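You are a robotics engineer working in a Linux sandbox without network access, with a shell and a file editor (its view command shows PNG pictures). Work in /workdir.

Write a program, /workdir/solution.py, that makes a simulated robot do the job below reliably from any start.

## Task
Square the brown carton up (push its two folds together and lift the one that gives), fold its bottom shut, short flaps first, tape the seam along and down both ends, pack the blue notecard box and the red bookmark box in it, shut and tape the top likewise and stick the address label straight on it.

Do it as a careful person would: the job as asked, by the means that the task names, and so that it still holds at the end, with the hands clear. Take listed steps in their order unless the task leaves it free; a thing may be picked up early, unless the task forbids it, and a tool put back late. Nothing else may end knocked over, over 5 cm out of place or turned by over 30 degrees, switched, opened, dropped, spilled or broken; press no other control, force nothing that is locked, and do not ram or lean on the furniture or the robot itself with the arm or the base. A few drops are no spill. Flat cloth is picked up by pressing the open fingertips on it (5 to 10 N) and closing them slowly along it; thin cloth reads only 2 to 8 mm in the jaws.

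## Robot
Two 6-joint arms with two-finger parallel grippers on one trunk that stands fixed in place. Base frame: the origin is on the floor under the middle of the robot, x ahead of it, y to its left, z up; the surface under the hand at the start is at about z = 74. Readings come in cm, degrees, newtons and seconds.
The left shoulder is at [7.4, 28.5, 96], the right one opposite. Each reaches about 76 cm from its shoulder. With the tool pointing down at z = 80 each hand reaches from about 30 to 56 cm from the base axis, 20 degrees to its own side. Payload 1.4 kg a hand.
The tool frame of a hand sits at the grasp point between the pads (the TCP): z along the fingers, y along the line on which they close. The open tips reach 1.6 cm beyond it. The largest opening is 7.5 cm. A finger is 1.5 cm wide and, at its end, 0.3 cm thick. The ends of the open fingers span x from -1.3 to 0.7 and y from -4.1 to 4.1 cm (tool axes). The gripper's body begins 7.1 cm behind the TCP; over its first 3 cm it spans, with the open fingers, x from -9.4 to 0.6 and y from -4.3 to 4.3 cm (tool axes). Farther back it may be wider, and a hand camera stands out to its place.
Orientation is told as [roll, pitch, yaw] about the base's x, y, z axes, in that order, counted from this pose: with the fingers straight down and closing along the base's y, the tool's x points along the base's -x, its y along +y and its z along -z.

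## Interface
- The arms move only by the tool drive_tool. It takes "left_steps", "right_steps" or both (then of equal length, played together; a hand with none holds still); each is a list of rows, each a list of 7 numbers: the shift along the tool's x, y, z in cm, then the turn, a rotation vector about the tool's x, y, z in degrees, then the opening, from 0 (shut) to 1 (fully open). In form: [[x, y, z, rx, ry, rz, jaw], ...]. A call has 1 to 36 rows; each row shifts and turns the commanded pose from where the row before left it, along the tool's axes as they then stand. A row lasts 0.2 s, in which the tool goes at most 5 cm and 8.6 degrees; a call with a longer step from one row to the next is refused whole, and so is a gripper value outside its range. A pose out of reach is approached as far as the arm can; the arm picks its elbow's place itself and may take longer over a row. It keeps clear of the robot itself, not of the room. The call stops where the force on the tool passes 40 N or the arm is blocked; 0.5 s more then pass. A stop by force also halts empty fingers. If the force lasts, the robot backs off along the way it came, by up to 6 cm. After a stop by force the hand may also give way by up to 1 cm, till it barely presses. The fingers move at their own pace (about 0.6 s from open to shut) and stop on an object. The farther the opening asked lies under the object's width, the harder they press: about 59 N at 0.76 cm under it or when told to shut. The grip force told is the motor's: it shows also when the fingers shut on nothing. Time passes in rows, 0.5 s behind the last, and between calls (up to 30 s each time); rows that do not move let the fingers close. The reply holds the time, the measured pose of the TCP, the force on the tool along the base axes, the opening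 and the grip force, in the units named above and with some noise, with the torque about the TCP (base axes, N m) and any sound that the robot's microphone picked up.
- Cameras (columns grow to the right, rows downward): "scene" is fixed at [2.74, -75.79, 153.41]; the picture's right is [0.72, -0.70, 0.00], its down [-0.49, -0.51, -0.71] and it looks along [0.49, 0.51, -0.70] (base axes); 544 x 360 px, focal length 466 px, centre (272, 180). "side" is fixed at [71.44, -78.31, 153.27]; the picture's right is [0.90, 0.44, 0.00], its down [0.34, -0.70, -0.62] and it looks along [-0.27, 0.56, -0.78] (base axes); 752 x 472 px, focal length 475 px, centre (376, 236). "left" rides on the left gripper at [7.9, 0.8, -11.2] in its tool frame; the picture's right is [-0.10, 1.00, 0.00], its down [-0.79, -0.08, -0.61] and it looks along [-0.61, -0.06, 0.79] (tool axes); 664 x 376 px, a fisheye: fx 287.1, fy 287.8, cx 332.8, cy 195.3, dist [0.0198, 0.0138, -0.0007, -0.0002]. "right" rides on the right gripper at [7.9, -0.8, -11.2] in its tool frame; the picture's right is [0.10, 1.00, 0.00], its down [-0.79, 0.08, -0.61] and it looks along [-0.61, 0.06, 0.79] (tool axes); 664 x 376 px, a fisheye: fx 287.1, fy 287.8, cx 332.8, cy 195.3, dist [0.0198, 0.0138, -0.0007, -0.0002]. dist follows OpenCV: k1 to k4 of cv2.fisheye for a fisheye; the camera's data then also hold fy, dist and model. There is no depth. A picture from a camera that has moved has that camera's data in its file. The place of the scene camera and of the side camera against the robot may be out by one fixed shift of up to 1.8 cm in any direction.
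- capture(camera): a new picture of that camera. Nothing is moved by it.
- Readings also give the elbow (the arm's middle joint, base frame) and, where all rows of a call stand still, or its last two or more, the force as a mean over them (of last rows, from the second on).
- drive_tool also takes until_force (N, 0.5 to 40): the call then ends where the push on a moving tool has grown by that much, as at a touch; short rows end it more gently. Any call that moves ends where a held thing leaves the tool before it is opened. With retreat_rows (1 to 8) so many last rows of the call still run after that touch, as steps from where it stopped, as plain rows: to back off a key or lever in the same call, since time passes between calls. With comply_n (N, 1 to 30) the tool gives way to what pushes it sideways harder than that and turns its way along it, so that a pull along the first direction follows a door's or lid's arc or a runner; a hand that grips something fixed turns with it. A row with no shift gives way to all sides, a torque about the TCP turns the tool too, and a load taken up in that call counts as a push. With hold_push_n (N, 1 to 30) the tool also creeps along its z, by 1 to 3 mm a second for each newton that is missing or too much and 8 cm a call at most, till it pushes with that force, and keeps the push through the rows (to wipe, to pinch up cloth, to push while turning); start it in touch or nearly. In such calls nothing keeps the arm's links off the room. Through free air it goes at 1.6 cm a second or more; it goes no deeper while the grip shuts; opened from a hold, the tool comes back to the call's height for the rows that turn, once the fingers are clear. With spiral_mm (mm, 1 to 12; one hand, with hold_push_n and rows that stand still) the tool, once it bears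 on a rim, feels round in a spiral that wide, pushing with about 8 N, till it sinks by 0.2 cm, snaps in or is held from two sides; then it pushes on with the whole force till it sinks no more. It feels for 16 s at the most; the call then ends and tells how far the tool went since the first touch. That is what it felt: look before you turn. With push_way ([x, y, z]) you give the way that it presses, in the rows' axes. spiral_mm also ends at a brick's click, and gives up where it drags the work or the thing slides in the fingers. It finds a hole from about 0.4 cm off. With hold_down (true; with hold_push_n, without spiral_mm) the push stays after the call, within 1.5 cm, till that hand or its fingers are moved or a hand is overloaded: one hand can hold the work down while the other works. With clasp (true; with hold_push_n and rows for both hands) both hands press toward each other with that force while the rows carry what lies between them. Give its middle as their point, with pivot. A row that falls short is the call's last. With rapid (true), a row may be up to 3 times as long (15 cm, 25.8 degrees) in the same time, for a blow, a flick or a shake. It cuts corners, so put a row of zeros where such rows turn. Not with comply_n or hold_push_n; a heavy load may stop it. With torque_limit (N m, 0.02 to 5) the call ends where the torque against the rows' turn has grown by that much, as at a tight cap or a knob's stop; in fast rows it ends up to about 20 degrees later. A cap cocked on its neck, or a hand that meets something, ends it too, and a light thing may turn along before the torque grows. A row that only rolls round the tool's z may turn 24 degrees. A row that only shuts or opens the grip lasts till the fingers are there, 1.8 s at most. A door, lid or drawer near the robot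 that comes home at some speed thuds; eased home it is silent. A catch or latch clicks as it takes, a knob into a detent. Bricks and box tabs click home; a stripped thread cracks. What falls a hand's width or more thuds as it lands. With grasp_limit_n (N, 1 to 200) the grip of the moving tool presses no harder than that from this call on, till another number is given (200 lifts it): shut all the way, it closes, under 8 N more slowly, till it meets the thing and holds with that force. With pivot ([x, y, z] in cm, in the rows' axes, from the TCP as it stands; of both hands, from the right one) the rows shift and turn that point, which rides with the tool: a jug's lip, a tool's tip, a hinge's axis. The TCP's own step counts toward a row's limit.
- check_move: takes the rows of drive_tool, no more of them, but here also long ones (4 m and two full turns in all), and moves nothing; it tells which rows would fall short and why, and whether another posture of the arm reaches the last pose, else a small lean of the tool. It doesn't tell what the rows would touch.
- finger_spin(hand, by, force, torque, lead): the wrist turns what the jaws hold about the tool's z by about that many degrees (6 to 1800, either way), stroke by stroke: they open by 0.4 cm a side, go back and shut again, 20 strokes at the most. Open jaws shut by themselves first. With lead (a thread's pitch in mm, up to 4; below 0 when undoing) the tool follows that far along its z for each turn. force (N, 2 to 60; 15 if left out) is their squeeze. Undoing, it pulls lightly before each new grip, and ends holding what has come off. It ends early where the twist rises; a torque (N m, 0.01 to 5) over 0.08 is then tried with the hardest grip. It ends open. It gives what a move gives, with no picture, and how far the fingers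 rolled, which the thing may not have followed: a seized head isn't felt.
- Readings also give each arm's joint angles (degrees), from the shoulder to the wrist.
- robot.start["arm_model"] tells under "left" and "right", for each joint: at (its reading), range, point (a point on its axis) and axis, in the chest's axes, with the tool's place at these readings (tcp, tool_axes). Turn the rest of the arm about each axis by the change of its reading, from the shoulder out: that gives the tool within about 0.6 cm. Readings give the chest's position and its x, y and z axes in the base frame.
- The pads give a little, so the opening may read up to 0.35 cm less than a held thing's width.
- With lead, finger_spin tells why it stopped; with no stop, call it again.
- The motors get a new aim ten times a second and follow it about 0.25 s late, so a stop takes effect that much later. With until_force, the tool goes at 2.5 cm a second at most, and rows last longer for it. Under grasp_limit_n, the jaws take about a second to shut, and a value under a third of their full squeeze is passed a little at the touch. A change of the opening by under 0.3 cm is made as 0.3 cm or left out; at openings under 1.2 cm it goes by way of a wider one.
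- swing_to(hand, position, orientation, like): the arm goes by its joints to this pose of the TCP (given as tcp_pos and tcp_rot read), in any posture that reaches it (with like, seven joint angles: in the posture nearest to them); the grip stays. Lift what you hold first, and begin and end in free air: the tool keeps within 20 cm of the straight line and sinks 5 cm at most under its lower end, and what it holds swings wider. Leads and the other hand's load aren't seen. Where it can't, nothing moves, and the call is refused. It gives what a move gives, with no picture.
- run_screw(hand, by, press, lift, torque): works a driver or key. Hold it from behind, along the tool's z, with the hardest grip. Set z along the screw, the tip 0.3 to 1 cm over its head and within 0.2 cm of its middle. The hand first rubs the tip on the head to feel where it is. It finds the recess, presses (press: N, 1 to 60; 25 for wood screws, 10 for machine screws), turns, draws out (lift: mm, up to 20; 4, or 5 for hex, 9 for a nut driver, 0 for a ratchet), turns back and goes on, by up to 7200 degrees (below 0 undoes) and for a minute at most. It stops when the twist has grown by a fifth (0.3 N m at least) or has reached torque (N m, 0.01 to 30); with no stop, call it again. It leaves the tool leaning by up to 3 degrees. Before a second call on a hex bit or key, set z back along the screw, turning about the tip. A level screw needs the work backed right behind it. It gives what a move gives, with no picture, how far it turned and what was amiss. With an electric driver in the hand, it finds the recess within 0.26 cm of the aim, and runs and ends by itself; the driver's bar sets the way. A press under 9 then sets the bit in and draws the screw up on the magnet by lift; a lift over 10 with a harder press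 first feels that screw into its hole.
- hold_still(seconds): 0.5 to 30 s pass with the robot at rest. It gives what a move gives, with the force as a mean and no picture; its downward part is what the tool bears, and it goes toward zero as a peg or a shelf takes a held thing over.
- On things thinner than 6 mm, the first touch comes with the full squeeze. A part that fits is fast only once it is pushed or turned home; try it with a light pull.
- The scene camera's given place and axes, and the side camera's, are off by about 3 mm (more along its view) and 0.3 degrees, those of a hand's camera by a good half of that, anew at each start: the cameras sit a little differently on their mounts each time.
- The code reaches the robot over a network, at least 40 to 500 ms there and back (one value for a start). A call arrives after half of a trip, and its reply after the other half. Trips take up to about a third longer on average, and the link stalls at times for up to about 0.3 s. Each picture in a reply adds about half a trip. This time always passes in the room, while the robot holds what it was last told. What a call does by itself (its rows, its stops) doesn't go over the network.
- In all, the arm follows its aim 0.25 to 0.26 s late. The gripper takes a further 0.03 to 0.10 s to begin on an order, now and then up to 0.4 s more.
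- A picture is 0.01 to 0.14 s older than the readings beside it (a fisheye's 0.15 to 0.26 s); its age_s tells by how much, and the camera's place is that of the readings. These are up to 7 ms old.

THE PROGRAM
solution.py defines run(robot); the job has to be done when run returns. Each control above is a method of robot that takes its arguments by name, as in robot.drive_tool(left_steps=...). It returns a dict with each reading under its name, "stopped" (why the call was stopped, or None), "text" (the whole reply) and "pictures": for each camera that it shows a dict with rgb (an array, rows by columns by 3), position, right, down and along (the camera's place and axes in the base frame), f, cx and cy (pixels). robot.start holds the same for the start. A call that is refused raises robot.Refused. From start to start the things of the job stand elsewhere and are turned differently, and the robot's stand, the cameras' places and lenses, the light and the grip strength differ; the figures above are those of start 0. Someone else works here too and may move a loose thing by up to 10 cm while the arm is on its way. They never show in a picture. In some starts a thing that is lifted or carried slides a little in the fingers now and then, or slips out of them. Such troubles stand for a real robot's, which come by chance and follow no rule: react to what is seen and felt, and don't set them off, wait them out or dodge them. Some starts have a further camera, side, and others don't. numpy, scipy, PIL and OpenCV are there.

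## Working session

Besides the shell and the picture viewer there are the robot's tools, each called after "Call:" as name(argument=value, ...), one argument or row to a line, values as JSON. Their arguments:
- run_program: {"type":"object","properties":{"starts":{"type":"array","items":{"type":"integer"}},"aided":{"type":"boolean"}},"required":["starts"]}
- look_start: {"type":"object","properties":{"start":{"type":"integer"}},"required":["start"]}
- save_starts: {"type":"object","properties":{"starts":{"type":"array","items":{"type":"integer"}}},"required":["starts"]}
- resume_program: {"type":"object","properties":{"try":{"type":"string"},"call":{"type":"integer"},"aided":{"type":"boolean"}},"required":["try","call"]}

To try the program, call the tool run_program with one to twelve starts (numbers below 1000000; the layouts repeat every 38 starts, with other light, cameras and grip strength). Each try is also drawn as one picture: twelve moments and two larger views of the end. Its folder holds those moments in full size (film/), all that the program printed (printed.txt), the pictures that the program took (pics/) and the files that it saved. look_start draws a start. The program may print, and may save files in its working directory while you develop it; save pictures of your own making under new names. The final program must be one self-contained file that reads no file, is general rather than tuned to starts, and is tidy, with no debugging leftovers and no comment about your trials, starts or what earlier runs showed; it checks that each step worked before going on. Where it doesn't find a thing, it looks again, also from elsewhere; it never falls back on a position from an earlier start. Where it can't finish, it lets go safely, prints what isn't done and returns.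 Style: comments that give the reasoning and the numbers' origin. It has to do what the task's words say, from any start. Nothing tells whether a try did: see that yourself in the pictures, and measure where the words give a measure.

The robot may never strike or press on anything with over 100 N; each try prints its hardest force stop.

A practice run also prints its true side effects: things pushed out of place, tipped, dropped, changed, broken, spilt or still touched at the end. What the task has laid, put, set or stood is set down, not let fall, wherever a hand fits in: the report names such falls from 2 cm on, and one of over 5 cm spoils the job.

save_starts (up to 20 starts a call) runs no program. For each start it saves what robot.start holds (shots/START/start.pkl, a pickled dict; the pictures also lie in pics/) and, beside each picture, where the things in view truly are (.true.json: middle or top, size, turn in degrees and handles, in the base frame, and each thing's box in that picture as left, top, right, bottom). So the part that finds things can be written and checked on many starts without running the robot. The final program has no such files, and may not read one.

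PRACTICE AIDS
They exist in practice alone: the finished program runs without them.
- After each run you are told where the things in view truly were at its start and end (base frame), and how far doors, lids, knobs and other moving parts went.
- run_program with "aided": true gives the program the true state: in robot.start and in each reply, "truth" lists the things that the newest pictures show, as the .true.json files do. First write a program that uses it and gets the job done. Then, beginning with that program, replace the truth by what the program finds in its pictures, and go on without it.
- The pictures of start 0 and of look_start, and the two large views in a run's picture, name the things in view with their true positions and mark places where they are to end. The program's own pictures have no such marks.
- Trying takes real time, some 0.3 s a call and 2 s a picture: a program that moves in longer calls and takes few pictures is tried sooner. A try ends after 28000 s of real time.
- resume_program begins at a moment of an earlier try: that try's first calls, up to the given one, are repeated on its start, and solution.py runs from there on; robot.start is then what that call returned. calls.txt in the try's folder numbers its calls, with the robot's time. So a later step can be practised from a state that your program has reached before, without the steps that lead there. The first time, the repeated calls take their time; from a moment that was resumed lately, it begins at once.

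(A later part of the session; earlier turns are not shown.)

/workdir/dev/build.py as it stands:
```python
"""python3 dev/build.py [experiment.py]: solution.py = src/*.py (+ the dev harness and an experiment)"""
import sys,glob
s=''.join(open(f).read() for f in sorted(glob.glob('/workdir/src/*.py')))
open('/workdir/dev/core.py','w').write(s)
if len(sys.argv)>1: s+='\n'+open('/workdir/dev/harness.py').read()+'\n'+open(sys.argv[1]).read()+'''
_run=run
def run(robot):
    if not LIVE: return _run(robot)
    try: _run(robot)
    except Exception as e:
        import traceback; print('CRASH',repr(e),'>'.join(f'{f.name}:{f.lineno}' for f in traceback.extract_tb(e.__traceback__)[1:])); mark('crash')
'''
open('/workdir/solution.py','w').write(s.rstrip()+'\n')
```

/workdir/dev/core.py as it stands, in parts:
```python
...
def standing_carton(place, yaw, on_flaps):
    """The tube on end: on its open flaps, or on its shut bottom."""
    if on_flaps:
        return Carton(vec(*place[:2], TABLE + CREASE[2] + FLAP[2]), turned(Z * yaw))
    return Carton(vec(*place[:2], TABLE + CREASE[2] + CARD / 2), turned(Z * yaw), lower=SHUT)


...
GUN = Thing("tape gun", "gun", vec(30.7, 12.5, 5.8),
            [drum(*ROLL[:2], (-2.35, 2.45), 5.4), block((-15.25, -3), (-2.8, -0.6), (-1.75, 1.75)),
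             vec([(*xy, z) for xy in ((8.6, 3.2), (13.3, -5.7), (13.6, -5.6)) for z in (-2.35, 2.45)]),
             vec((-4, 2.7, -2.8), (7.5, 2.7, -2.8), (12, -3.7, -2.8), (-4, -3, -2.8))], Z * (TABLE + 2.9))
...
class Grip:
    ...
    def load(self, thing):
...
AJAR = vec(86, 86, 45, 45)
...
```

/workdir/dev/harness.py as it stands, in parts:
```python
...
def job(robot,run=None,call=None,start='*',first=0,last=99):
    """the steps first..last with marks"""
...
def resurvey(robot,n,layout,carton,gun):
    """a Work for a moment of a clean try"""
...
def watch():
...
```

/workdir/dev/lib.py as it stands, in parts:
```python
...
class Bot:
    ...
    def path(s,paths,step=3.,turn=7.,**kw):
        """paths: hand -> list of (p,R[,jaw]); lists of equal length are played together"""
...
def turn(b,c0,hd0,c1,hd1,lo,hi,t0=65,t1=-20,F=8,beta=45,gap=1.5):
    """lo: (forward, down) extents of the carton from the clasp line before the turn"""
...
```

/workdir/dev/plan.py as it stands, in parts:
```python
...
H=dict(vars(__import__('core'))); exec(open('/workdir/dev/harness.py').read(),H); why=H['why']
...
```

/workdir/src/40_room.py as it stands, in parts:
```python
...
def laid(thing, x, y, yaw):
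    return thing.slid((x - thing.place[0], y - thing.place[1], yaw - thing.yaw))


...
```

```bash
cd /workdir && sed -n 425,452p runs/117_start156/calls.txt | cut -c1-170; cat runs/117_start156/printed.txt | tail; python3 - <<'E'
import pickle
L=pickle.load(open('/workdir/dev/layouts.pkl','rb'))[4]; print(L)
E
grep -n "def standing_carton" -A10 src/*.py; grep -n "^AJAR" src/*.py; grep -n "^def job" -A22 dev/harness.py
```

```text
425 948.1 s drive_tool
426 949.8 s drive_tool
427 951.5 s drive_tool
428 953.0 s drive_tool
429 954.2 s drive_tool
430 955.3 s drive_tool
431 957.0 s drive_tool
432 958.1 s drive_tool
433 959.9 s drive_tool
434 961.4 s drive_tool
435 962.9 s drive_tool
436 964.1 s drive_tool
437 965.3 s drive_tool
438 967.1 s drive_tool
439 968.3 s drive_tool
440 970.0 s drive_tool
441 971.6 s drive_tool
442 973.2 s drive_tool
443 974.5 s drive_tool
444 975.6 s drive_tool
445 977.4 s drive_tool
446 978.6 s drive_tool
447 980.3 s drive_tool
448 981.9 s drive_tool
449 983.4 s drive_tool
Trying again: stopped in row 11 (right hand): the held thing left the tool; the commanded pose is now the measured one
Trying again: stopped in row 6 (right hand): the held thing left the tool; the commanded pose is now the measured one
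Trying again: there is no room to move the tape gun
Trying again: there is no room to move the tape gun
Trying again: there is no room to move the tape gun
Trying again: there is no room to move the tape gun
Stopped: there is no room to move the tape gun. Not done: taping the bottom, tipping the carton over, standing it upright, packing the blue notecard box, packing the red bookmark box, folding the top's short flaps, folding the top's long flaps, taping the top, sticking the label on, pressing the label down, putting the tape gun back, checking the label.
{'gun': (np.float64(44.5), np.float64(-42.6), 10), 'leaf': (68, -11, 4), 'edge': np.float64(24.0), 'carton': (np.float64(45.00283252740544), np.float64(-13.37572375288087), 68.0), 'blue': (42.9, 15.6, -149.0), 'red': (44.6, 31.0, 113.0), 'label': (54.5, 13.6, -62.0)}
src/30_shapes.py:261:def standing_carton(place, yaw, on_flaps):
src/30_shapes.py-262-    """The tube on end: on its open flaps, or on its shut bottom."""
src/30_shapes.py-263-    if on_flaps:
src/30_shapes.py-264-        return Carton(vec(*place[:2], TABLE + CREASE[2] + FLAP[2]), turned(Z * yaw))
src/30_shapes.py-265-    return Carton(vec(*place[:2], TABLE + CREASE[2] + CARD / 2), turned(Z * yaw), lower=SHUT)
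src/30_shapes.py-266-
src/30_shapes.py-267-
src/30_shapes.py-268-SHUT = np.full(4, 90.0)
src/30_shapes.py-269-# Two layers of card with a little air between them.
src/30_shapes.py-270-FLAT = 3.5
src/30_shapes.py-271-GOODS = (lidded("blue notecard box", "blue", (5.4, 9.6, 3.2)), lidded("red bookmark box", "red", (4.6, 12, 2.6)))
src/65_flaps.py:168:AJAR = vec(86, 86, 45, 45)
135:def job(robot,run=None,call=None,start='*',first=0,last=99):
136-    """the steps first..last with marks"""
137-    w=begin(robot,run,call,start); inspect=Work.inspect; match=Work.match; M=[]
138-    def spy(s,*a,**k):
139-        M.clear(); r=inspect(s,*a,**k)
140-        if LIVE: print(f'   #{S.n} seen',f1(r.place),f'hd{r.yaw:.0f} c{r.corner:.0f}',r.upper.round().astype(int),f'm{M[-1]:.2f}'+('!'*(len(M)>3)),truth())
141-        return r
142-    def spy2(s,*a): M.append(match(s,*a)); return M[-1]
143-    Work.inspect=spy; Work.match=spy2
144-    carry0=carry
145-    def carry1(work,hand,name,way):
146-        q=vec([work.arms.joints(hand,a) for a in way[1:]]); e=min(slack(q).min()/4,work.arms.clearance(hand,q,work.boxes(name)).min())
147-        if e<=0.5: print(f'> #{S.n} carry {name[:4]} by travel {e:.1f}',why(work,without=[name],**{hand:way[1:]}))
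148-        carry0(work,hand,name,way)
149-    globals()['carry']=carry1
150-    for k,(what,step,*a) in enumerate(STEPS):
151-        if not first<=k<=last: continue
152-        try: persist(w,step,*a,tries=7 if LIVE else 1)
153-        except Failed as e: print(f'Not done {k} {what}: {e} #{S.n}'); break
154-        if k==0 and LIVE: offset()
155-        mark(f'{k} {step.__name__}')
156-    if last==99 and LIVE: free_hands(w); verdict()
157-def verdict():
```

```bash
cd /workdir && cat > x/e.py <<'E'
NOSIDE=()
def run(robot):
    c=replace(standing_carton((36.6,-15.7),125,True),upper=AJAR)
    w=resurvey(robot,449,4,c,laid(GUN,59,-56,165))
    watch(); globals()['begin']=lambda *a:w
    job(robot,None,None,156,7,9)
E
python3 dev/build.py x/e.py; grep -n "^def begin" -A22 dev/harness.py; grep -n "def fallen_gun" -A22 src/40_room.py; sed -n 1,200p src/90_job.py
```

```text
44:def begin(robot,run=None,call=None,start='*'):
45-    global S,ARMS,W
46-    if LIVE: sys.stdout=open('log.txt','w',buffering=1)
47-    S=Spy(robot)
48-    if LIVE and run is None and int(os.getcwd().split('start')[-1].split('/')[0]) in NOSIDE:
49-        S.start={**S.start,'pictures':{k:v for k,v in S.start['pictures'].items() if k!='side'}}; print('no side camera')
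50-    if run is None: W=Work(S)
51-    else:
52-        S.n,r,T,S.off,stt=states(run,start)[call]; S.T={**T,**S.T}
53-        if not LIVE: robot.resume(r,thaw(stt)[1]['command']); S.start=S.r=robot.start
54-        W=Work.__new__(Work); W.robot=S; W.arms=Arms(S); W.eyes=Eyes.__new__(Eyes); W.eyes.robot,W.eyes.arms=S,W.arms
55-        for o,d in zip((W,W.arms,W.eyes),thaw(stt)): o.__dict__.update(d)
56-    S.work=W; ARMS=W.arms
57-    take=W.eyes.take
58-    def keep(c):
59-        v=take(c)
60-        if LIVE and W.table is not None:
61-            os.makedirs('views',exist_ok=True); d={k:x for k,x in vars(v).items() if k!='rgb'}; d['hidden']=np.packbits(v.hidden); d['rgb']=cv2.imencode('.png',v.rgb)[1]
62-            pickle.dump(d,open(f'views/{S.n:04d}_{c}.pkl','wb'))
63-        return v
64-    Eyes.take_=getattr(Eyes,'take_',Eyes.take); take=lambda c:Eyes.take_(W.eyes,c); Eyes.take=lambda s,c:keep(c)
65-    return W
66-def mark(tag):
264:    def fallen_gun(self, views):
265-        """A gun that has been dropped may lie on either face, stand on its edge or lean on something."""
266-        flats = [self.spot(replace(GUN, turn=turned(X * over)), views) for over in (0, 180)]
267-        roll = self.spot(ANY_ROLL, views).place
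268-        sights = [sight for place in (roll, flats[1].place) for sight in self.sights(replace(GUN, place=place), views, 24)]
269-        guns = (replace(GUN, place=roll - turn @ ROLL, turn=turn) for turn in Rotation.random(1500, 0).as_matrix())
270-        guns = sorted((gun for gun in guns if gun.parts()[1][:, 2].min() > TABLE - 2), key=partial(score, sights))[-4:]
271-        # Lying on a face is by far the likeliest, so it wins unless another posture is clearly better.
272-        fits = [(best_fit(sights, gun.slid, vec(1.5, 1.5, 6)), 1.08) for gun in flats]
273-        fits += [(best_fit(sights, gun.tumbled, vec(1.5, 1.5, 1.5, 12, 12, 12)), 1) for gun in guns]
274-        gun = max(fits, key=lambda fit: score(sights, fit[0]) * fit[1])[0]
275-        return gun if self.match(gun, views) > 0.5 else None
276-
277-    def sweep(self, postures=SURVEY):
278-        """Pictures of the whole table from both hands and the fixed cameras."""
279-        views = []
280-        for hand in HANDS:
281-            self.rest(other_than(hand))
282-            for q in postures * MIRROR[hand]:
283-                if self.table is None or self.arms.clearance(hand, q, self.boxes()) > 3:
284-                    posture = Posture(self.arms.mount[hand], q)
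285-                    self.go(hand, Aim(posture.place, posture.turn, 0))
286-                    views += self.picture(hand)


# ---------------------------------------------------------------- the job

def free_hands(work):
    """After a mishap: put back what a hand still carries, let go of all else, and draw the hands back."""
    arms = work.arms
    # Both stop pushing at once, or else the one would shove what the other has let go of.
    arms.move(**{hand: replace(arms.measured(hand), jaw=None) for hand in HANDS})
    for hand in HANDS:
        now, (thing, grip) = arms.measured(hand), work.carried.get(hand, (None, None))
        if thing and grip.holds(arms.width(hand)):
            now.jaw = 0
        else:
            if thing:
                fallen = grip.held(thing, now)
                work.note(laid(thing, *fallen.place[:2], fallen.yaw))
            work.unload(hand)
            now.jaw = min(1, now.jaw + 0.2) if arms.width(hand) > 0.1 else 0
            arms.move(options={"grasp_limit_n": 200}, **{hand: now})
        ways = (now.backed(back).shifted(up * Z) for back, up in ((5, 3), (0, 7), (5, 0), (2, 1), (0, 0)))
        arms.move(step=1.5, **{hand: next((aim for aim in ways if slack(arms.joints(hand, aim)) > 1), now)})
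    for hand in sorted(HANDS, key=work.carried.__contains__):
        if hand in work.carried:
            thing, grip = work.carried[hand]
            work.travel(thing.name, **{hand: grip.aim(thing).shifted(5 * Z)})
            put(work, hand, thing, seated(work, hand, thing, grip))
        work.rest(hand)


def recover(work):
    """Free the hands, and look for what they had carried."""
    carried = [(hand, thing.name) for hand, (thing, _) in work.carried.items()]
    free_hands(work)
    for hand, name in carried:
        # The carton is light and may have been knocked aside.
        work.inspect()
        work.look_for(hand, name)


def persist(work, step, *arguments, tries=7):
    """Each step goes by where things were last seen, so after a mishap it is simply taken again."""
    for done in range(tries):
        try:
            if done:
                recover(work)
            return step(work, *arguments)
        except Failed as failure:
            if done == tries - 1:
                raise
            print(f"Trying again: {failure}")


def attempt(work, action, *arguments):
    """For an action that is followed by a look at the carton, which shows what a mishap has left."""
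    try:
        action(work, *arguments)
        return True
    except Failed as failure:
        print(f"Looking again: {failure}")
        free_hands(work)
        return False


def square(work):
    for push in (17, 24):
        if not attempt(work, partial(persist, tries=2), bring_flat):
            work.inspect()
        attempt(work, square_up, push)
        if work.inspect(corner=12, otherwise=[opened(work.carton, FLAT)]).corner > 65:
            return
    raise Failed("the carton does not stay open")


def closing_spots(work):
    return product(work.edge + np.arange(10, 30, 2), range(-26, -3, 2), (130, 124, 118, 135))


def rooms_to_tape(work, carton, twist=0):
    yield work.ease(replace(carton, upper=SHUT), without=[GUN.name], loads={"right": TAPING.load(GUN)},
                    right=rolling(carton, TAPING, FIRST_HALF + SECOND_HALF))
    yield hold_for(work, carton.slid((0, 0, twist)))[1] - 0.5


def rooms_to_fold_longs(work, carton):
    yield work.ease(replace(carton, upper=SHUT), right=on_both_shorts(carton)) + 1
    yield from (long_style(work, carton, hand)[1] + 0.5 * (hand == "right") for hand in HANDS)


def rooms_to_close(work, carton, on_flaps):
    # On its flaps it slides easily: the folding draws it 2 cm nearer and turns it by 1 to 5 degrees.
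    taping = rooms_to_tape(work, carton.slid((-2.2, 0, -1)), -4) if on_flaps else rooms_to_tape(work, carton)
    yield 2 * work.over_table(carton.box().corners()) + 2
    yield work.gap_round(carton, GUN.name)
    yield next(taping)
    yield from (short_style(work, hand, carton, carton)[1] for hand in HANDS)
    yield from rooms_to_fold_longs(work, carton)
    yield from taping
    if on_flaps:
        yield from (clasp_style(work, hand, [replace(carton, upper=SHUT)])[1] + 1.5 for hand in HANDS)


def closing_place(work, also, on_flaps):
    """A place for the standing carton at which it can be folded and taped."""
    def rate(carton):
        yield from rooms_to_close(work, carton, on_flaps)
        yield from also(carton)

    usual = standing_carton((41 if on_flaps else 44, -17), 130, on_flaps)
    return choose_place("close the carton", usual, closing_spots(work), rate)


def keep_in_reach(work, what, rooms):
    """Slide the carton back if it has been pushed to where there is too little room to go on."""
    if least(rooms(work, work.carton)) < -0.4:
        attempt(work, slide, what, closing_spots(work), partial(rooms, work))
        check(least(rooms(work, work.inspect()), -3) > -3, f"there is no room to {what}")


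def erect(work, place_for):
    lying = work.carton
    attempt(work, stand_up, place_for)
    check(work.inspect(corner=12, otherwise=[lying]).turn[2, 2] > 0.9, "the carton does not stand")


def close_shorts(work, on_flaps):
    found = goal = work.carton
    if found.upper.max() < 20 and least(rooms_to_close(work, replace(found, corner=90), on_flaps)) < 0.3:
        goal = closing_place(work, lambda place: [work.passage(sliding(found, place))], on_flaps)
    attempt(work, fold_shorts, goal)
    # From above, a flap inside the carton shows its angle only to some 20 degrees.
    felt, seen = work.carton.upper, work.inspect(corner=8, flaps=(8, 8, 3, 3)).upper
    upper = np.where(np.abs(seen - felt) < (35, 35, 0, 0), felt, seen)
    check(work.note(replace(work.carton, upper=upper)).upper[:2].min() > 65, "the short flaps have not gone in")


def close_longs(work):
    keep_in_reach(work, "fold the long flaps", rooms_to_fold_longs)
    attempt(work, fold_longs)
    folded = [replace(work.carton, upper=AJAR * (1, 1, *which)) for which in ((1, 1), (1, 0), (0, 1))]
    check(work.inspect(flaps=(2, 2, 6, 6), otherwise=folded).upper[2:].min() > 25, "a long flap has sprung back")


def tape(work):
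    for strips in range(4):
        ready_gun(work)
        if work.carton.upper[NEAR] > 80:
            work.inspect()
            # Glare can hide a quarter of the tape on the seam; a strip that breaks off leaves an end bare too.
            if np.less(gaps_in_tape(work), (0.35, 0.15, 0.15)).all():
                return
            # Without the tape the flaps may have risen again.
            work.note(replace(work.carton, upper=AJAR))
        check(strips < 3, "the tape does not stick")
        keep_in_reach(work, "tape the carton", rooms_to_tape)
        tape_seam(work)


STEPS = (("finding the things", survey),
         ("moving the tape gun aside", clear_gun),
         ("making room", clear_goods),
         ("squaring the carton up", square),
         ("standing it bottom up", erect, partial(closing_place, on_flaps=True)),
         ("folding the bottom's short flaps", close_shorts, True),
         ("folding the bottom's long flaps", close_longs),
         ("taping the bottom", tape),
         ("tipping the carton over", lay_down),
         ("standing it upright", erect, packing_place),
         *((f"packing the {good.name}", pack, good) for good in GOODS),
         ("folding the top's short flaps", close_shorts, False),
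         ("folding the top's long flaps", close_longs),
         ("taping the top", tape),
         ("sticking the label on", stick_label),
         ("pressing the label down", press_label),
         ("putting the tape gun back", return_gun),
         ("checking the label", check_label))


def run(robot):
    work = Work(robot)
    for done, (_, step, *arguments) in enumerate(STEPS):
        try:
            persist(work, step, *arguments)
        except Exception as failure:
            # Whatever it was, the hands still have to let go.
            print(f"Stopped: {failure}. Not done: {', '.join(what for what, *_ in STEPS[done:])}.")
            break
    try:
        free_hands(work)
    except (Failed, robot.Refused) as failure:
        print(f"The hands are not clear: {failure}.")
```

Call:
resume_program(
  try="117_start156",
  call=449,
  aided=true,
)

```text
start 156: the program ran to its end; ended at 2040 s after 406 calls; force stops 0; side effects: none; picture: runs/122_start156/film.png
truly, at the start (base frame, cm): blue notecard box middle [42.9, 15.6, 75.6], turned -149.0 degrees; brown carton inside top [43.8, -5.2, 81.6], turned -112.0 degrees; red bookmark box middle [44.7, 31.0, 75.3], turned 113.0 degrees; address label middle [54.5, 13.6, 81.5], turned -62.0 degrees; brown carton back bottom flap middle [34.4, -17.0, 75.1], turned to 0.0 degrees (shut 90.0, open 0.0); brown carton right bottom flap middle [33.6, -20.2, 74.4], turned to -0.0 degrees (shut 90.0, open 0.0); brown carton front bottom flap middle [39.8, -3.6, 74.2], turned to 0.0 degrees (shut 90.0, open 0.0); brown carton back wall middle [42.3, -20.2, 75.1], turned to 178.0 degrees (shut 90.0, open 0.0); brown carton left bottom flap middle [41.4, -0.7, 74.8], turned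 to 0.0 degrees (shut 90.0, open 0.0); brown carton right wall middle [41.1, -23.2, 74.4], turned to 2.0 degrees (shut 90.0, open 0.0); brown carton left wall middle [49.0, -3.7, 74.8], turned to 2.0 degrees (shut 90.0, open 0.0); label feeder middle [57.6, 15.2, 77.7], turned -62.0 degrees; brown carton back top flap middle [50.2, -23.4, 75.1], turned to 0.0 degrees (shut 90.0, open 0.0); brown carton right top flap middle [48.6, -26.2, 74.4], turned to -0.0 degrees (shut 90.0, open 0.0); brown carton front top flap middle [55.6, -9.9, 74.2], turned to 0.0 degrees (shut 90.0, open 0.0); brown carton left top flap middle [56.5, -6.8, 74.8], turned to 0.0 degrees (shut 90.0, open 0.0)
truly, at the end (base frame, cm): brown carton middle [42.7, -2.6, 79.0], turned -80.0 degrees; blue notecard box middle [35.6, 18.9, 75.6], turned -149.0 degrees; brown carton inside top [35.4, -3.9, 74.8], turned -80.0 degrees; red bookmark box middle [44.7, 31.0, 75.3], turned 113.0 degrees; address label middle [54.5, 13.6, 81.5], turned -62.0 degrees; brown carton left top flap middle [33.5, 6.5, 87.1], turned to 0.0 degrees (shut 90.0, open 0.0); brown carton right top flap middle [37.2, -14.5, 87.1], turned to 1.2 degrees (shut 90.0, open 0.0); brown carton back top flap middle [28.2, -5.5, 87.5], turned to 1.2 degrees (shut 90.0, open 0.0); brown carton front top flap middle [42.9, -2.5, 87.5], turned to -3.7 degrees (shut 90.0, open 0.0); brown carton right wall middle [37.2, -14.5, 79.0], turned to 88.7 degrees (shut 90.0, open 0.0); brown carton left wall middle [33.5, 6.5, 79.0], turned to 88.7 degrees (shut 90.0, open 0.0); brown carton back wall middle [28.1, -5.5, 79.0], turned to 91.3 degrees (shut 90.0, open 0.0); brown carton right bottom flap middle [36.5, -10.9, 74.6],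 turned to 89.9 degrees (shut 90.0, open 0.0); brown carton left bottom flap middle [34.2, 2.9, 74.6], turned to 89.9 degrees (shut 90.0, open 0.0); brown carton back bottom flap middle [31.7, -4.8, 74.2], turned to 90.2 degrees (shut 90.0, open 0.0); brown carton front bottom flap middle [39.0, -3.2, 74.2], turned to 90.2 degrees (shut 90.0, open 0.0)
truly, parts that move: brown carton back bottom flap turns from 90 (shut) to 0 (open) degrees: 0 at the start, -25.2 to 90.3 on the way, 90.2 at the end; brown carton right bottom flap turns from 90 (shut) to 0 (open) degrees: -0 at the start, -1 to 144.8 on the way, 89.9 at the end; brown carton front bottom flap turns from 90 (shut) to 0 (open) degrees: 0 at the start, -0.4 to 90.3 on the way, 90.2 at the end; brown carton back wall turns from 90 (shut) to 0 (open) degrees: 178 at the start, 79.1 to 178 on the way, 91.3 at the end; brown carton left bottom flap turns from 90 (shut) to 0 (open) degrees: 0 at the start, -17.9 to 144 on the way, 89.9 at the end; brown carton right wall turns from 90 (shut) to 0 (open) degrees: 2 at the start, 2 to 100.9 on the way, 88.7 at the end; brown carton left wall turns from 90 (shut) to 0 (open) degrees: 2 at the start, 2 to 100.9 on the way, 88.7 at the end; brown carton back top flap turns from 90 (shut) to 0 (open) degrees: 0 at the start, -0.4 to 2.2 on the way, 1.2 at the end
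```

```bash
cd /workdir; cat runs/122_start156/log.txt | cut -c1-220 | head -80; cat runs/122_start156/printed.txt | tail -5
```

```text
cal (965, np.float64(0.02371154772214899))
#503 gun  [63.7 -58.8 76.8] r60 zz-0.99 yaw171 true [63.1, -58.8, 76.7] 173.0
== resurveyed: call 503 t=1119 cpu=12
#506 drag R e[-0.3 -0.2 -0.7] F[-0.0 1.1 1.2] w0.0
     tilt 52 [56.8 -51.3 83.5]
#513 gun looked [58.3 -47.1 76.8] r50 zz-0.99 yaw164 true [57.7, -47.1, 76.7] 164.0
#516 drag R e[-0.3 0.3 -0.4] F[-0.5 -0.1 0.9] w0.0
     tilt 38 [53.7 -45.2 83.6]
#523 gun looked [51.6 -48.9 76.8] r45 zz-0.99 yaw171 true [50.8, -48.9, 76.9] 171.0
   #537 STOP stopped in row 26 (right hand): the held thing left the tool; the commanded pose is now the measured one
Trying again: stopped in row 26 (right hand): the held thing left the tool; the commanded pose is now the measured one
   #555 seen [37.4 -15.8 86.2] hd126 c91 [86 86 45 45] m0.90 | [36.6 -15.8 86.1] hd125 sh89 B:88,88,53,53 T:0,1,1,1
Trying again: the tape gun is not to be seen
#640 gun looked [41.6 -60.5 76.9] r49 zz-1.00 yaw30 true [40.7, -61.1, 76.7] 30.0
#707 gun looked [41.5 -60.5 82.8] r49 zz-0.00 yaw-56 true [40.8, -60.4, 82.7] -57.0
   #750 HEARD rip
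   #753 HEARD rip
   #758 HEARD rip
   #759 HEARD rip, rip
   #763 HEARD rip, rip
   #764 HEARD rip, rip
   #765 HEARD rip
   #771 HEARD rip
   #772 HEARD rip
   #774 HEARD snap
   #798 seen [37.3 -15.7 86.2] hd126 c92 [90 90 90 90] m0.99 | [36.6 -15.8 86.1] hd125 sh89 B:90,90,90,90 T:0,1,2,1
== 7 tape: call 807 t=1883 cpu=94
   #820 seen [42.0 -14.2 86.2] hd106 c92 [90 90 90 90] m0.99 | [41.3 -14.2 86.1] hd106 sh89 B:90,90,90,90 T:0,1,1,1
   #837 seen [44.8 -13.7 81.2] hd106 c92 [90 90 90 90] m0.97 | [44.0 -13.6 81.6] hd106 sh89 B:90,90,90,90 T:0,1,0,1
== 8 lay_down: call 837 t=1996 cpu=104
   #855 seen [36.1 -4.0 79.0] hd101 c89 [0 0 0 0] m0.99 | [35.4 -4.0 79.0] hd100 sh89 B:90,90,90,90 T:0,1,-4,1
== 9 erect: call 855 t=2039 cpu=106
```

View /workdir/runs/122_start156/film.png

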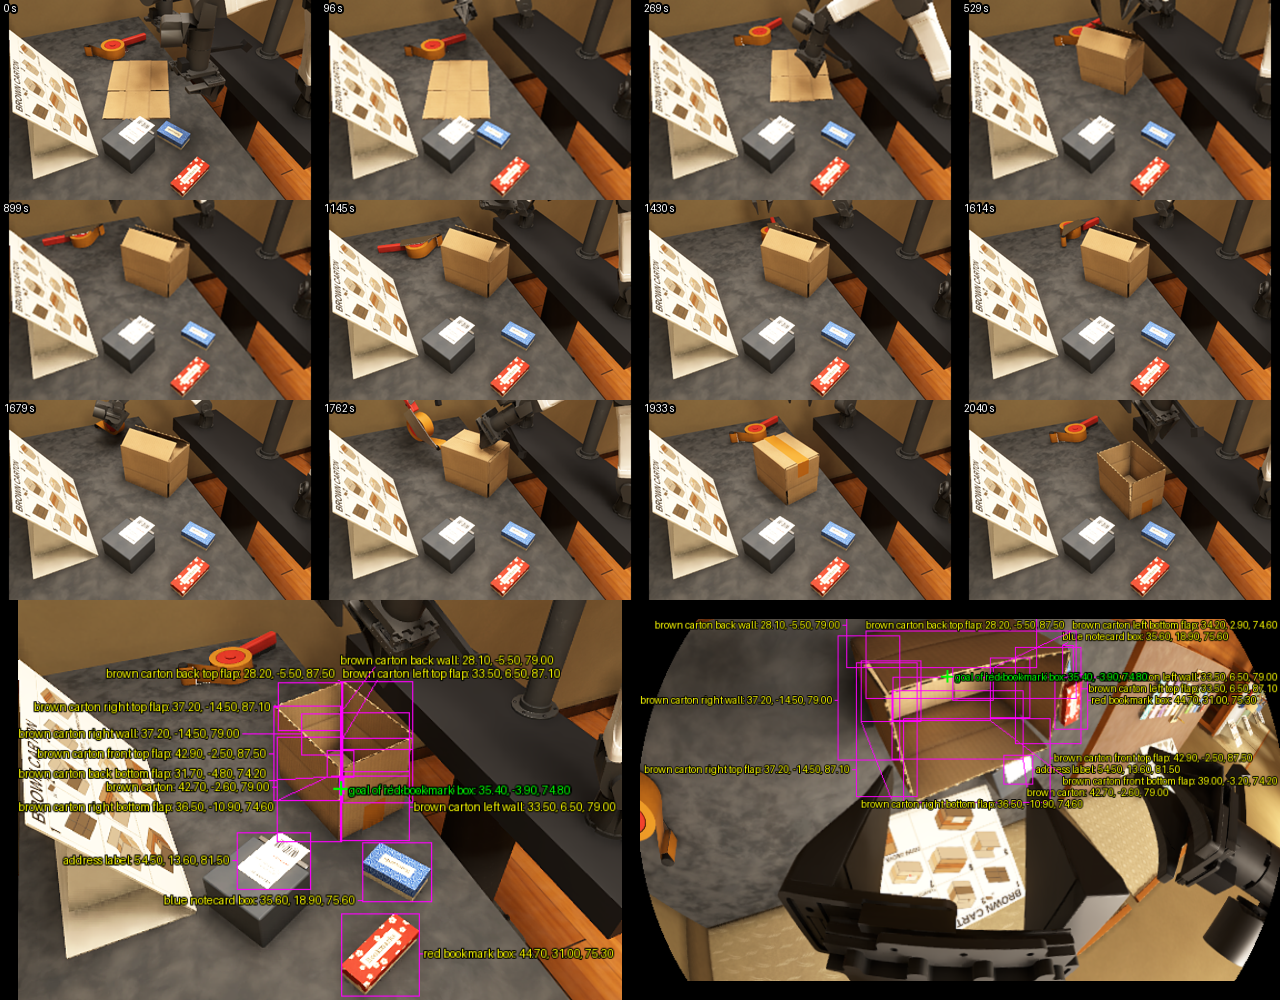

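```bash
cd /workdir && sed -n 205,263p src/40_room.py; sed -n 286,310p src/40_room.py; ls runs/122_start156/views | tr '\n' ' ' | cut -c1-3500
```

```text
        """Poses from which the hand's camera sees the point, those near the present one first."""
        camera, aims = self.eyes.seat[hand][0], []
        for towards, tilt, roll in product(range(-90, 91, 15), tilts, (0, -50, 50)):
            turn = pointing(towards + (-30 if hand == "left" else 30), tilt, roll) @ axes(GAZE, X).T
            aims.append(Aim(point - turn @ (distance * GAZE + camera), turn))
        now = self.arms.joints(hand)
        return sorted(aims, key=lambda aim: np.linalg.norm(self.arms.joints(hand, aim) - now))

    def look_at(self, hand, point, distance, tilts=(20, 40), facing=Z):
        """Take a picture from where the hand's camera has a free view of a point on a face."""
        other = other_than(hand)
        twin, radii = self.arms.balls(other, self.arms.joints(other))

        def rate(aim):
            line = np.linspace(aim.place + aim.turn @ self.eyes.seat[hand][0], point, 8)[:6]
            free = (np.linalg.norm(line[:, None] - twin, axis=-1) - radii).min() - 3
            # The robot keeps the camera 7 cm from the middle of its own upper arm.
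            arm = Posture(self.arms.mount[hand], self.arms.joints(hand, aim))
            yield min(free, np.linalg.norm(np.linspace(arm.shoulder, arm.elbow, 9) - line[0], axis=1).min() - 7)
            yield self.arms.ease(self.boxes(), **{hand: aim, other: self.arms.aim[other]})

        aims = [aim for aim in self.outlooks(hand, point, distance, tilts) if aim.turn @ GAZE @ facing < -0.4]
        aim, room = roomiest(aims, rate, ample=4)
        if room < 1:
            # The other cameras have to do.
            self.rest(hand)
            return []
        self.travel(**{hand: aim})
        return self.picture(hand)

    def sights(self, thing, views, radius=None):
        """The best few sights of the thing, where it is thought to be."""
        box = thing.box()
        # The label is seen against its feeder or the carton; all else may hide a thing or pass for it.
        behind = (FEEDER.name, "carton") if thing.name == LABEL.name else ()
        others = [other for name, other in self.things.items() if name not in (thing.name, *behind)]
        sights = [Sight(view, box.centre, radius or np.linalg.norm(box.half) + 3, thing.material, self.table, others)
                  for view in views if (box.centre - view.place) @ view.turn[:, 2] > 0]
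        parts = thing.parts()
        return sorted(sights, key=lambda s: -s.weight * np.abs(s.votes * s.cover(parts)).sum())[:5]

    def fit(self, thing, views, shape=None, spread=(1, 1, 5), share=0.15):
        """The thing as the pictures show it, or None if it is not about where it was thought."""
        thing = best_fit(self.sights(thing, views), shape or thing.slid, vec(spread))
        return thing if self.match(thing, views, share) > 0.4 else None

    def match(self, thing, views, share=0.15):
        """How well the pictures agree with the thing, provided that they show that share of it."""
        match, seen = agreement(self.sights(thing, views), thing.parts())
        return match if seen > share else 0

    def spot(self, thing, views):
        """Roughly where on the whole table the thing is."""
        others = [other for name, other in self.things.items() if name not in (thing.name, FEEDER.name)]
        return search_plan(views, thing, self.table, others)

    def search(self, thing, views):
        return self.fit(self.spot(thing, views), views)

                    views += self.picture(hand)
        self.rest(hand)
        return views + self.picture(*self.eyes.fixed)

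    def inspect(self, corner=2, flaps=(), otherwise=()):
        """Look at the carton and fit its place and turn, and within those spreads its corner and upper flaps.

        If it is not about where it was thought, it is looked for all over, also in the other postures.
        """
        views = [view for hand in HANDS for view in self.look_at(hand, self.carton.box().centre, 38)]
        views += self.picture(*self.eyes.fixed)

        def fitted(carton, spread):
            return best_fit(self.sights(carton, views), carton.bent, vec(spread, spread, 4, corner, *flaps))

        def likeliest(cartons):
            # Scores can be compared only within the same sights.
            return max(cartons, key=partial(score, [sight for one in cartons for sight in self.sights(one, views, 26)]))

        postures = (self.carton, *otherwise)
        best = likeliest([fitted(posture, 1.5) for posture in postures])
        if self.match(best, views) < 0.9:
            # Its two ends look alike, so it is taken to have turned by the smaller angle.
            spotted = (facing_as(self.spot(posture, views), posture) for posture in postures)
            best = likeliest([best, *(fitted(rough, 2.5) for rough in spotted)])
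0457_left.pkl 0460_left.pkl 0463_left.pkl 0466_left.pkl 0469_left.pkl 0473_left.pkl 0477_right.pkl 0480_right.pkl 0483_right.pkl 0486_right.pkl 0490_right.pkl 0493_scene.pkl 0494_side.pkl 0497_left.pkl 0500_right.pkl 0502_scene.pkl 0503_side.pkl 0509_scene.pkl 0510_side.pkl 0513_right.pkl 0519_scene.pkl 0520_side.pkl 0523_right.pkl 0526_right.pkl 0527_scene.pkl 0528_side.pkl 0532_right.pkl 0533_scene.pkl 0534_side.pkl 0549_left.pkl 0552_right.pkl 0554_scene.pkl 0555_side.pkl 0558_scene.pkl 0559_side.pkl 0562_right.pkl 0566_left.pkl 0569_left.pkl 0572_left.pkl 0575_left.pkl 0578_left.pkl 0582_left.pkl 0586_right.pkl 0589_right.pkl 0592_right.pkl 0595_right.pkl 0599_right.pkl 0602_scene.pkl 0603_side.pkl 0613_right.pkl 0614_scene.pkl 0615_side.pkl 0618_right.pkl 0619_scene.pkl 0620_side.pkl 0624_right.pkl 0625_scene.pkl 0626_side.pkl 0636_scene.pkl 0637_side.pkl 0640_right.pkl 0643_right.pkl 0644_scene.pkl 0645_side.pkl 0649_left.pkl 0652_left.pkl 0655_left.pkl 0658_left.pkl 0661_left.pkl 0665_left.pkl 0669_right.pkl 0672_right.pkl 0675_right.pkl 0678_right.pkl 0682_right.pkl 0685_scene.pkl 0686_side.pkl 0691_right.pkl 0692_scene.pkl 0693_side.pkl 0703_scene.pkl 0704_side.pkl 0707_right.pkl 0710_right.pkl 0711_scene.pkl 0712_side.pkl 0716_right.pkl 0717_scene.pkl 0718_side.pkl 0730_right.pkl 0731_scene.pkl 0732_side.pkl 0736_right.pkl 0737_scene.pkl 0738_side.pkl 0746_left.pkl 0747_right.pkl 0748_scene.pkl 0749_side.pkl 0782_left.pkl 0783_right.pkl 0784_scene.pkl 0785_side.pkl 0792_left.pkl 0795_right.pkl 0797_scene.pkl 0798_side.pkl 0801_left.pkl 0804_right.pkl 0806_scene.pkl 0807_side.pkl 0817_right.pkl 0819_scene.pkl 0820_side.pkl 0831_left.pkl 0834_right.pkl 0836_scene.pkl 0837_side.pkl 0849_left.pkl 0852_right.pkl 0854_scene.pkl 0855_side.pkl 
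```

```bash
cd /workdir && sed -n 310,345p src/40_room.py; cat > /tmp/g.py <<'E'
import sys,glob; sys.path.insert(0,'/workdir/dev')
from plan import *
X=H['states'](122,'156')
last=None
for n,(_,r,T,off,stt) in X.items():
    if not 520<n<735: continue
    W=H['thaw'](stt)[0]; g=W['things'].get('tape gun'); t=T.get('red tape gun',{})
    s=(np.round(g.place,1).tolist(),round(g.turn[2,2],2),round(g.yaw),t.get('centre'),t.get('yaw'),'right' in W.get('carried',{}),round(r['right_grip_width'],0) if 'right_grip_width' in r else None)
    if s!=last: print(n,s,r.get('right_tcp_pos'))
    last=s
E
python3 /tmp/g.py | cut -c1-170 | head -70; grep -n "def load_view\|def views" -A8 dev/*.py | head -30
```

```text
            best = likeliest([best, *(fitted(rough, 2.5) for rough in spotted)])
        check(self.match(best, views) > 0.7, "the carton is not as it should be")
        return self.note(best)

    def find(self, thing, views):
        """The thing where it now is: near its known place, else anywhere in these or new pictures."""
        found = self.fit(thing, views)
        if not found or self.match(found, views) < 0.75:
            if thing.name == GUN.name:
                return self.find_gun(views)
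            found = max(filter(None, (found, self.search(thing, views))), default=None,
                        key=lambda one: self.match(one, views))
        found = found or self.search(thing, self.sweep())
        check(found, f"the {thing.name} is not to be seen")
        # End for end a plain box is the same.
        return self.note(facing_as(found, thing))

    def find_gun(self, views):
        """A few pictures do for a gun that is as expected or plainly lies flat; else it takes a look from all round."""
        gun, known = self.fallen_gun(views), self.things[GUN.name]
        if not (gun and (alike(gun, known, 1.5, 8) or gun.turn[2, 2] > 0.999 and self.match(gun, views) > 0.75)):
            self.note(gun or known)
            gun = self.fallen_gun(views + self.sweep())
        check(gun, "the tape gun is not to be seen")
        return self.note(gun)

    def look_for(self, hand, name):
        """Find a thing that has been dropped."""
        self.rest(hand)
        views = self.picture(*self.eyes.fixed) + self.look_at(hand, self.things[name].place, 45)
        return self.find_gun(views) if name == GUN.name else self.find(self.things[name], views)


def survey(work):
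    """Calibrate the arms and cameras, and find the table and all things on it."""
    views = work.sweep()
521 ([50.5, -49.0, 76.8], np.float64(-0.99), 164, [50.8, -48.9, 76.9], 171.0, False, 0.0) [33.68, -43.04, 103.82]
524 ([51.6, -48.9, 76.8], np.float64(-0.99), 171, [50.8, -48.9, 76.9], 171.0, False, 5.0) [56.14, -50.76, 85.22]
529 ([51.7, -48.8, 76.8], np.float64(-0.99), 171, [50.8, -48.9, 76.9], 171.0, False, 5.0) [56.38, -50.76, 81.56]
530 ([51.7, -48.8, 76.8], np.float64(-0.99), 171, [50.9, -48.9, 76.8], 171.0, False, 5.0) [56.7, -50.63, 76.85]
535 ([51.7, -48.8, 76.8], np.float64(-0.99), 171, [51.0, -48.8, 76.7], 170.0, False, 2.0) [56.86, -50.8, 76.8]
536 ([51.7, -48.8, 76.8], np.float64(-0.99), 171, [50.5, -48.6, 79.6], 171.0, True, 2.0) [56.41, -50.63, 79.89]
537 ([51.7, -48.8, 76.8], np.float64(-0.99), 171, [40.8, -52.9, 76.7], 90.0, True, 0.0) [41.34, -58.49, 81.72]
538 ([51.7, -48.8, 76.8], np.float64(-0.99), 171, [40.6, -52.9, 76.7], 89.0, True, 0.0) [42.07, -58.44, 82.74]
539 ([51.7, -48.8, 76.8], np.float64(-0.99), 171, [40.5, -52.9, 76.8], 89.0, True, 0.0) [42.06, -58.45, 82.74]
540 ([51.7, -48.8, 76.8], np.float64(-0.99), 171, [40.6, -52.9, 76.7], 89.0, True, 0.0) [42.06, -58.46, 82.74]
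541 ([45.2, -53.4, 76.8], np.float64(-0.99), 80, [40.5, -52.9, 76.7], 89.0, False, 0.0) [41.92, -58.43, 82.68]
542 ([45.2, -53.4, 76.8], np.float64(-0.99), 80, [40.4, -52.9, 76.7], 89.0, False, 0.0) [42.01, -56.75, 90.1]
543 ([45.2, -53.4, 76.8], np.float64(-0.99), 80, [40.1, -53.0, 76.7], 89.0, False, 0.0) [42.01, -56.76, 90.09]
545 ([45.2, -53.4, 76.8], np.float64(-0.99), 80, [40.0, -53.1, 76.7], 89.0, False, 0.0) [15.03, -40.75, 96.26]
547 ([45.2, -53.4, 76.8], np.float64(-0.99), 80, [39.8, -53.1, 76.7], 88.0, False, 0.0) [14.9, -40.66, 96.28]
548 ([45.2, -53.4, 76.8], np.float64(-0.99), 80, [39.6, -53.1, 76.8], 88.0, False, 0.0) [14.9, -40.66, 96.28]
549 ([45.2, -53.4, 76.8], np.float64(-0.99), 80, [39.7, -53.1, 76.7], 88.0, False, 0.0) [14.9, -40.66, 96.28]
556 ([45.2, -53.4, 76.8], np.float64(-0.99), 80, [39.3, -53.3, 76.7], 88.0, False, 0.0) [14.95, -40.52, 96.47]
557 ([45.2, -53.4, 76.8], np.float64(-0.99), 80, [39.3, -53.4, 76.7], 88.0, False, 0.0) [14.96, -40.52, 96.47]
559 ([45.2, -53.4, 76.8], np.float64(-0.99), 80, [39.2, -53.4, 76.7], 87.0, False, 0.0) [14.96, -40.52, 96.47]
560 ([45.2, -53.4, 76.8], np.float64(-0.99), 80, [39.1, -53.4, 76.7], 87.0, False, 0.0) [30.23, -43.82, 103.92]
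562 ([45.2, -53.4, 76.8], np.float64(-0.99), 80, [39.0, -53.4, 76.7], 87.0, False, 0.0) [30.29, -43.78, 103.98]
563 ([39.6, -53.4, 76.9], np.float64(-1.0), 88, [38.9, -53.4, 76.7], 87.0, False, 0.0) [15.09, -40.57, 96.28]
564 ([39.6, -53.4, 76.9], np.float64(-1.0), 88, [38.6, -53.5, 76.7], 87.0, False, 0.0) [15.04, -40.56, 96.24]
566 ([39.6, -53.4, 76.9], np.float64(-1.0), 88, [38.7, -53.5, 76.7], 87.0, False, 0.0) [15.04, -40.55, 96.24]
567 ([39.6, -53.4, 76.9], np.float64(-1.0), 88, [38.4, -53.5, 76.7], 87.0, False, 0.0) [15.02, -40.56, 96.24]
568 ([39.6, -53.4, 76.9], np.float64(-1.0), 88, [38.5, -53.6, 76.7], 86.0, False, 0.0) [15.02, -40.56, 96.24]
569 ([39.6, -53.4, 76.9], np.float64(-1.0), 88, [38.3, -53.5, 76.7], 86.0, False, 0.0) [15.02, -40.56, 96.24]
570 ([39.6, -53.4, 76.9], np.float64(-1.0), 88, [38.1, -53.6, 76.7], 86.0, False, 0.0) [15.02, -40.56, 96.24]
572 ([39.6, -53.4, 76.9], np.float64(-1.0), 88, [38.3, -53.7, 76.7], 86.0, False, 0.0) [15.02, -40.56, 96.23]
573 ([39.6, -53.4, 76.9], np.float64(-1.0), 88, [37.9, -53.7, 76.7], 86.0, False, 0.0) [15.02, -40.56, 96.23]
574 ([39.6, -53.4, 76.9], np.float64(-1.0), 88, [37.8, -53.7, 76.7], 86.0, False, 0.0) [15.02, -40.56, 96.23]
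576 ([39.6, -53.4, 76.9], np.float64(-1.0), 88, [37.8, -53.8, 76.7], 85.0, False, 0.0) [15.02, -40.56, 96.23]
578 ([39.6, -53.4, 76.9], np.float64(-1.0), 88, [37.7, -53.8, 76.7], 85.0, False, 0.0) [15.02, -40.56, 96.23]
579 ([39.6, -53.4, 76.9], np.float64(-1.0), 88, [37.5, -53.9, 76.7], 85.0, False, 0.0) [15.01, -40.55, 96.23]
580 ([39.6, -53.4, 76.9], np.float64(-1.0), 88, [37.2, -53.8, 76.8], 85.0, False, 0.0) [15.01, -40.55, 96.23]
581 ([39.6, -53.4, 76.9], np.float64(-1.0), 88, [37.2, -53.9, 76.7], 85.0, False, 0.0) [15.01, -40.55, 96.23]
582 ([39.6, -53.4, 76.9], np.float64(-1.0), 88, [37.1, -53.8, 76.8], 85.0, False, 0.0) [15.01, -40.55, 96.23]
583 ([39.6, -53.4, 76.9], np.float64(-1.0), 88, [37.1, -54.0, 76.7], 85.0, False, 0.0) [15.01, -40.55, 96.23]
584 ([39.6, -53.4, 76.9], np.float64(-1.0), 88, [36.9, -54.0, 76.7], 84.0, False, 0.0) [31.63, -47.97, 105.07]
587 ([39.6, -53.4, 76.9], np.float64(-1.0), 88, [36.5, -54.0, 76.8], 84.0, False, 0.0) [40.15, -41.34, 101.17]
588 ([39.6, -53.4, 76.9], np.float64(-1.0), 88, [36.6, -54.0, 76.7], 84.0, False, 0.0) [40.14, -41.39, 101.16]
589 ([39.6, -53.4, 76.9], np.float64(-1.0), 88, [36.5, -54.0, 76.7], 84.0, False, 0.0) [40.14, -41.39, 101.16]
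590 ([39.6, -53.4, 76.9], np.float64(-1.0), 88, [36.4, -54.1, 76.7], 84.0, False, 0.0) [30.75, -23.86, 101.88]
591 ([39.6, -53.4, 76.9], np.float64(-1.0), 88, [36.3, -54.1, 76.7], 84.0, False, 0.0) [30.78, -23.85, 101.89]
595 ([39.6, -53.4, 76.9], np.float64(-1.0), 88, [36.0, -54.2, 76.7], 83.0, False, 0.0) [48.1, -26.92, 101.52]
600 ([39.6, -53.4, 76.9], np.float64(-1.0), 88, [35.1, -54.3, 76.7], 82.0, False, 0.0) [15.14, -40.68, 96.15]
601 ([39.6, -53.4, 76.9], np.float64(-1.0), 88, [35.1, -54.4, 76.7], 82.0, False, 0.0) [15.13, -40.68, 96.15]
602 ([39.6, -53.4, 76.9], np.float64(-1.0), 88, [35.2, -54.4, 76.7], 82.0, False, 0.0) [15.13, -40.68, 96.15]
604 ([39.6, -53.4, 76.9], np.float64(-1.0), 88, [34.9, -54.4, 76.7], 82.0, False, 0.0) [15.21, -40.7, 96.12]
605 ([39.6, -53.4, 76.9], np.float64(-1.0), 88, [34.8, -54.4, 76.7], 82.0, False, 0.0) [15.21, -40.7, 96.12]
607 ([39.6, -53.4, 76.9], np.float64(-1.0), 88, [34.7, -54.4, 76.8], 82.0, False, 0.0) [15.21, -40.69, 96.12]
608 ([39.6, -53.4, 76.9], np.float64(-1.0), 88, [34.6, -54.4, 76.7], 82.0, False, 0.0) [14.92, -40.58, 100.92]
609 ([39.6, -53.4, 76.9], np.float64(-1.0), 88, [34.7, -54.5, 76.7], 81.0, False, 0.0) [14.93, -40.58, 100.92]
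611 ([39.6, -53.4, 76.9], np.float64(-1.0), 88, [33.9, -54.6, 76.7], 80.0, False, 5.0) [37.18, -58.62, 86.06]
612 ([39.6, -53.4, 76.9], np.float64(-1.0), 88, [34.0, -54.6, 76.7], 80.0, False, 5.0) [37.22, -58.64, 86.07]
613 ([39.6, -53.4, 76.9], np.float64(-1.0), 88, [33.8, -54.6, 76.7], 80.0, False, 5.0) [37.22, -58.64, 86.07]
615 ([39.6, -53.4, 76.9], np.float64(-1.0), 88, [33.9, -54.6, 76.7], 80.0, False, 5.0) [37.22, -58.64, 86.07]
616 ([34.8, -54.8, 76.9], np.float64(-1.0), 80, [33.6, -54.6, 76.8], 80.0, False, 5.0) [31.83, -59.62, 85.83]
618 ([34.8, -54.8, 76.9], np.float64(-1.0), 80, [33.7, -54.6, 76.7], 80.0, False, 5.0) [31.82, -59.63, 85.84]
620 ([34.8, -54.8, 76.9], np.float64(-1.0), 80, [33.6, -54.6, 76.7], 80.0, False, 5.0) [31.82, -59.63, 85.84]
621 ([34.5, -54.7, 76.9], np.float64(-1.0), 80, [33.6, -54.7, 76.7], 80.0, False, 5.0) [31.43, -59.59, 82.14]
622 ([34.5, -54.7, 76.9], np.float64(-1.0), 80, [33.5, -54.7, 76.7], 80.0, False, 5.0) [31.45, -59.49, 77.09]
624 ([34.5, -54.7, 76.9], np.float64(-1.0), 80, [33.3, -54.6, 76.7], 80.0, False, 5.0) [31.39, -59.5, 77.08]
625 ([34.5, -54.7, 76.9], np.float64(-1.0), 80, [33.4, -54.6, 76.7], 80.0, False, 5.0) [31.39, -59.5, 77.08]
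626 ([34.5, -54.7, 76.9], np.float64(-1.0), 80, [33.5, -54.7, 76.7], 80.0, False, 5.0) [31.39, -59.5, 77.08]
627 ([34.5, -54.7, 76.9], np.float64(-1.0), 80, [33.5, -54.7, 76.7], 81.0, False, 2.0) [31.38, -59.46, 77.03]
628 ([34.5, -54.7, 76.9], np.float64(-1.0), 80, [33.4, -54.5, 80.4], 80.0, True, 2.0) [31.25, -59.21, 80.73]
629 ([34.5, -54.7, 76.9], np.float64(-1.0), 80, [40.8, -61.1, 80.9], 30.0, True, 2.0) [35.47, -62.02, 81.66]
630 ([34.5, -54.7, 76.9], np.float64(-1.0), 80, [40.9, -61.2, 77.0], 30.0, True, 2.0) [35.54, -62.21, 77.76]
dev/data.py:29:def load_views(run,start,a,b):
dev/data.py-30-    o=[]
dev/data.py-31-    for f in sorted(glob.glob(f'/workdir/runs/{run:03d}_start{start}/views/*.pkl')):
dev/data.py-32-        if a<=int(os.path.basename(f)[:4])<=b:
dev/data.py-33-            d=pickle.load(open(f,'rb')); v=View.__new__(View); v.__dict__.update(d); v.rgb=cv2.imdecode(d['rgb'],1)
dev/data.py-34-            v.hidden=np.unpackbits(d['hidden'])[:v.rgb.shape[0]*v.rgb.shape[1]].reshape(v.rgb.shape[:2]); v.n=int(os.path.basename(f)[:4]); o.append(v)
dev/data.py-35-    return o
dev/data.py-36-def load_work(run,start,call):
dev/data.py-37-    """the Work of a run at a call, without a robot"""
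```

```bash
cd /workdir && python3 dev/build.py && python3 -m py_compile solution.py && wc -l solution.py && diff /tmp/solution_run117.py solution.py; grep -n -i -E "trial|layout|earlier run|start [0-9]|TODO|debug|truth|open\(" solution.py; grep -n "print(" solution.py; rm -rf /tmp/src_run123; cp -r src /tmp/src_run123; cp solution.py /tmp/solution_run123.py
```

```text
2975 solution.py
1607a1608,1639
> def raking(gun, behind, tilt, far, facing):
>     """The shut fingers come down 1.6 cm beyond the roll's rim and pull; facing 1, their flat side is to the handle."""
>     side = cross(Z, behind)
>     turn = axes(behind * sin(tilt) - Z * cos(tilt), -facing * side * np.sign(side @ gun.turn[:, 0]))
>     hooked = tips_at(gun.place + gun.turn @ ROLL + 7 * behind, turn, 0)
>     return [hooked.shifted(up * Z - back * behind) for up, back in ((7, 4), (3.5, 0), (0, 0), (0, far), (7, far))]
> 
> 
> def rake_gun(work):
>     """Rake in a gun that lies beyond every grip. Fingers pressed on top of it would slip off and strike the table."""
>     gun = work.things[GUN.name]
>     out = level(heading(gun.place + gun.turn @ ROLL - BELIEVED["right"].place))
>     # The roll's rim is bare but for the handle, the plate and the tape that runs to the roller.
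>     rim = [level(heading(gun.turn @ level(angle))) for angle in (*range(30, 151, 15), *range(235, 281, 15))]
>     rim = sorted((behind for behind in rim if behind @ out > 0.5 and abs(gun.turn[2, 2]) > 0.9), key=lambda b: -b @ out)
> 
>     def rate(stroke):
>         behind, _, far, _ = stroke
>         goal = gun.slid(-far * behind)
>         yield work.over_table(goal.place) - 6
>         yield work.passage(sliding(gun, goal))
>         yield work.ease(gun, right=raking(gun, *stroke)[:3]) + 1
>         yield work.ease(goal, right=raking(gun, *stroke)[3:]) + 1
> 
>     strokes = [(behind, tilt, far, facing) for facing, far, tilt, behind in product((1, -1), (14, 8), (38, 45, 52), rim)]
>     stroke = choose(f"move the {gun.name}", strokes, rate)
>     way = raking(gun, *stroke)
>     work.travel(right=way[0])
>     work.arms.move(step=0.8, right=way[1:])
>     work.note(gun.slid(-stroke[2] * stroke[0]))
> 
> 
1614c1646,1648
<         if shift(work, "right", GUN.name, places, FETCHING).turn[2, 2] < 0.99:
---
>         if not places:
>             rake_gun(work)
>         if not places or shift(work, "right", GUN.name, places, FETCHING).turn[2, 2] < 0.99:
2835:            print(f"Trying again: {failure}")
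2844:        print(f"Looking again: {failure}")
2970:            print(f"Stopped: {failure}. Not done: {', '.join(what for what, *_ in STEPS[done:])}.")
2975:        print(f"The hands are not clear: {failure}.")
```

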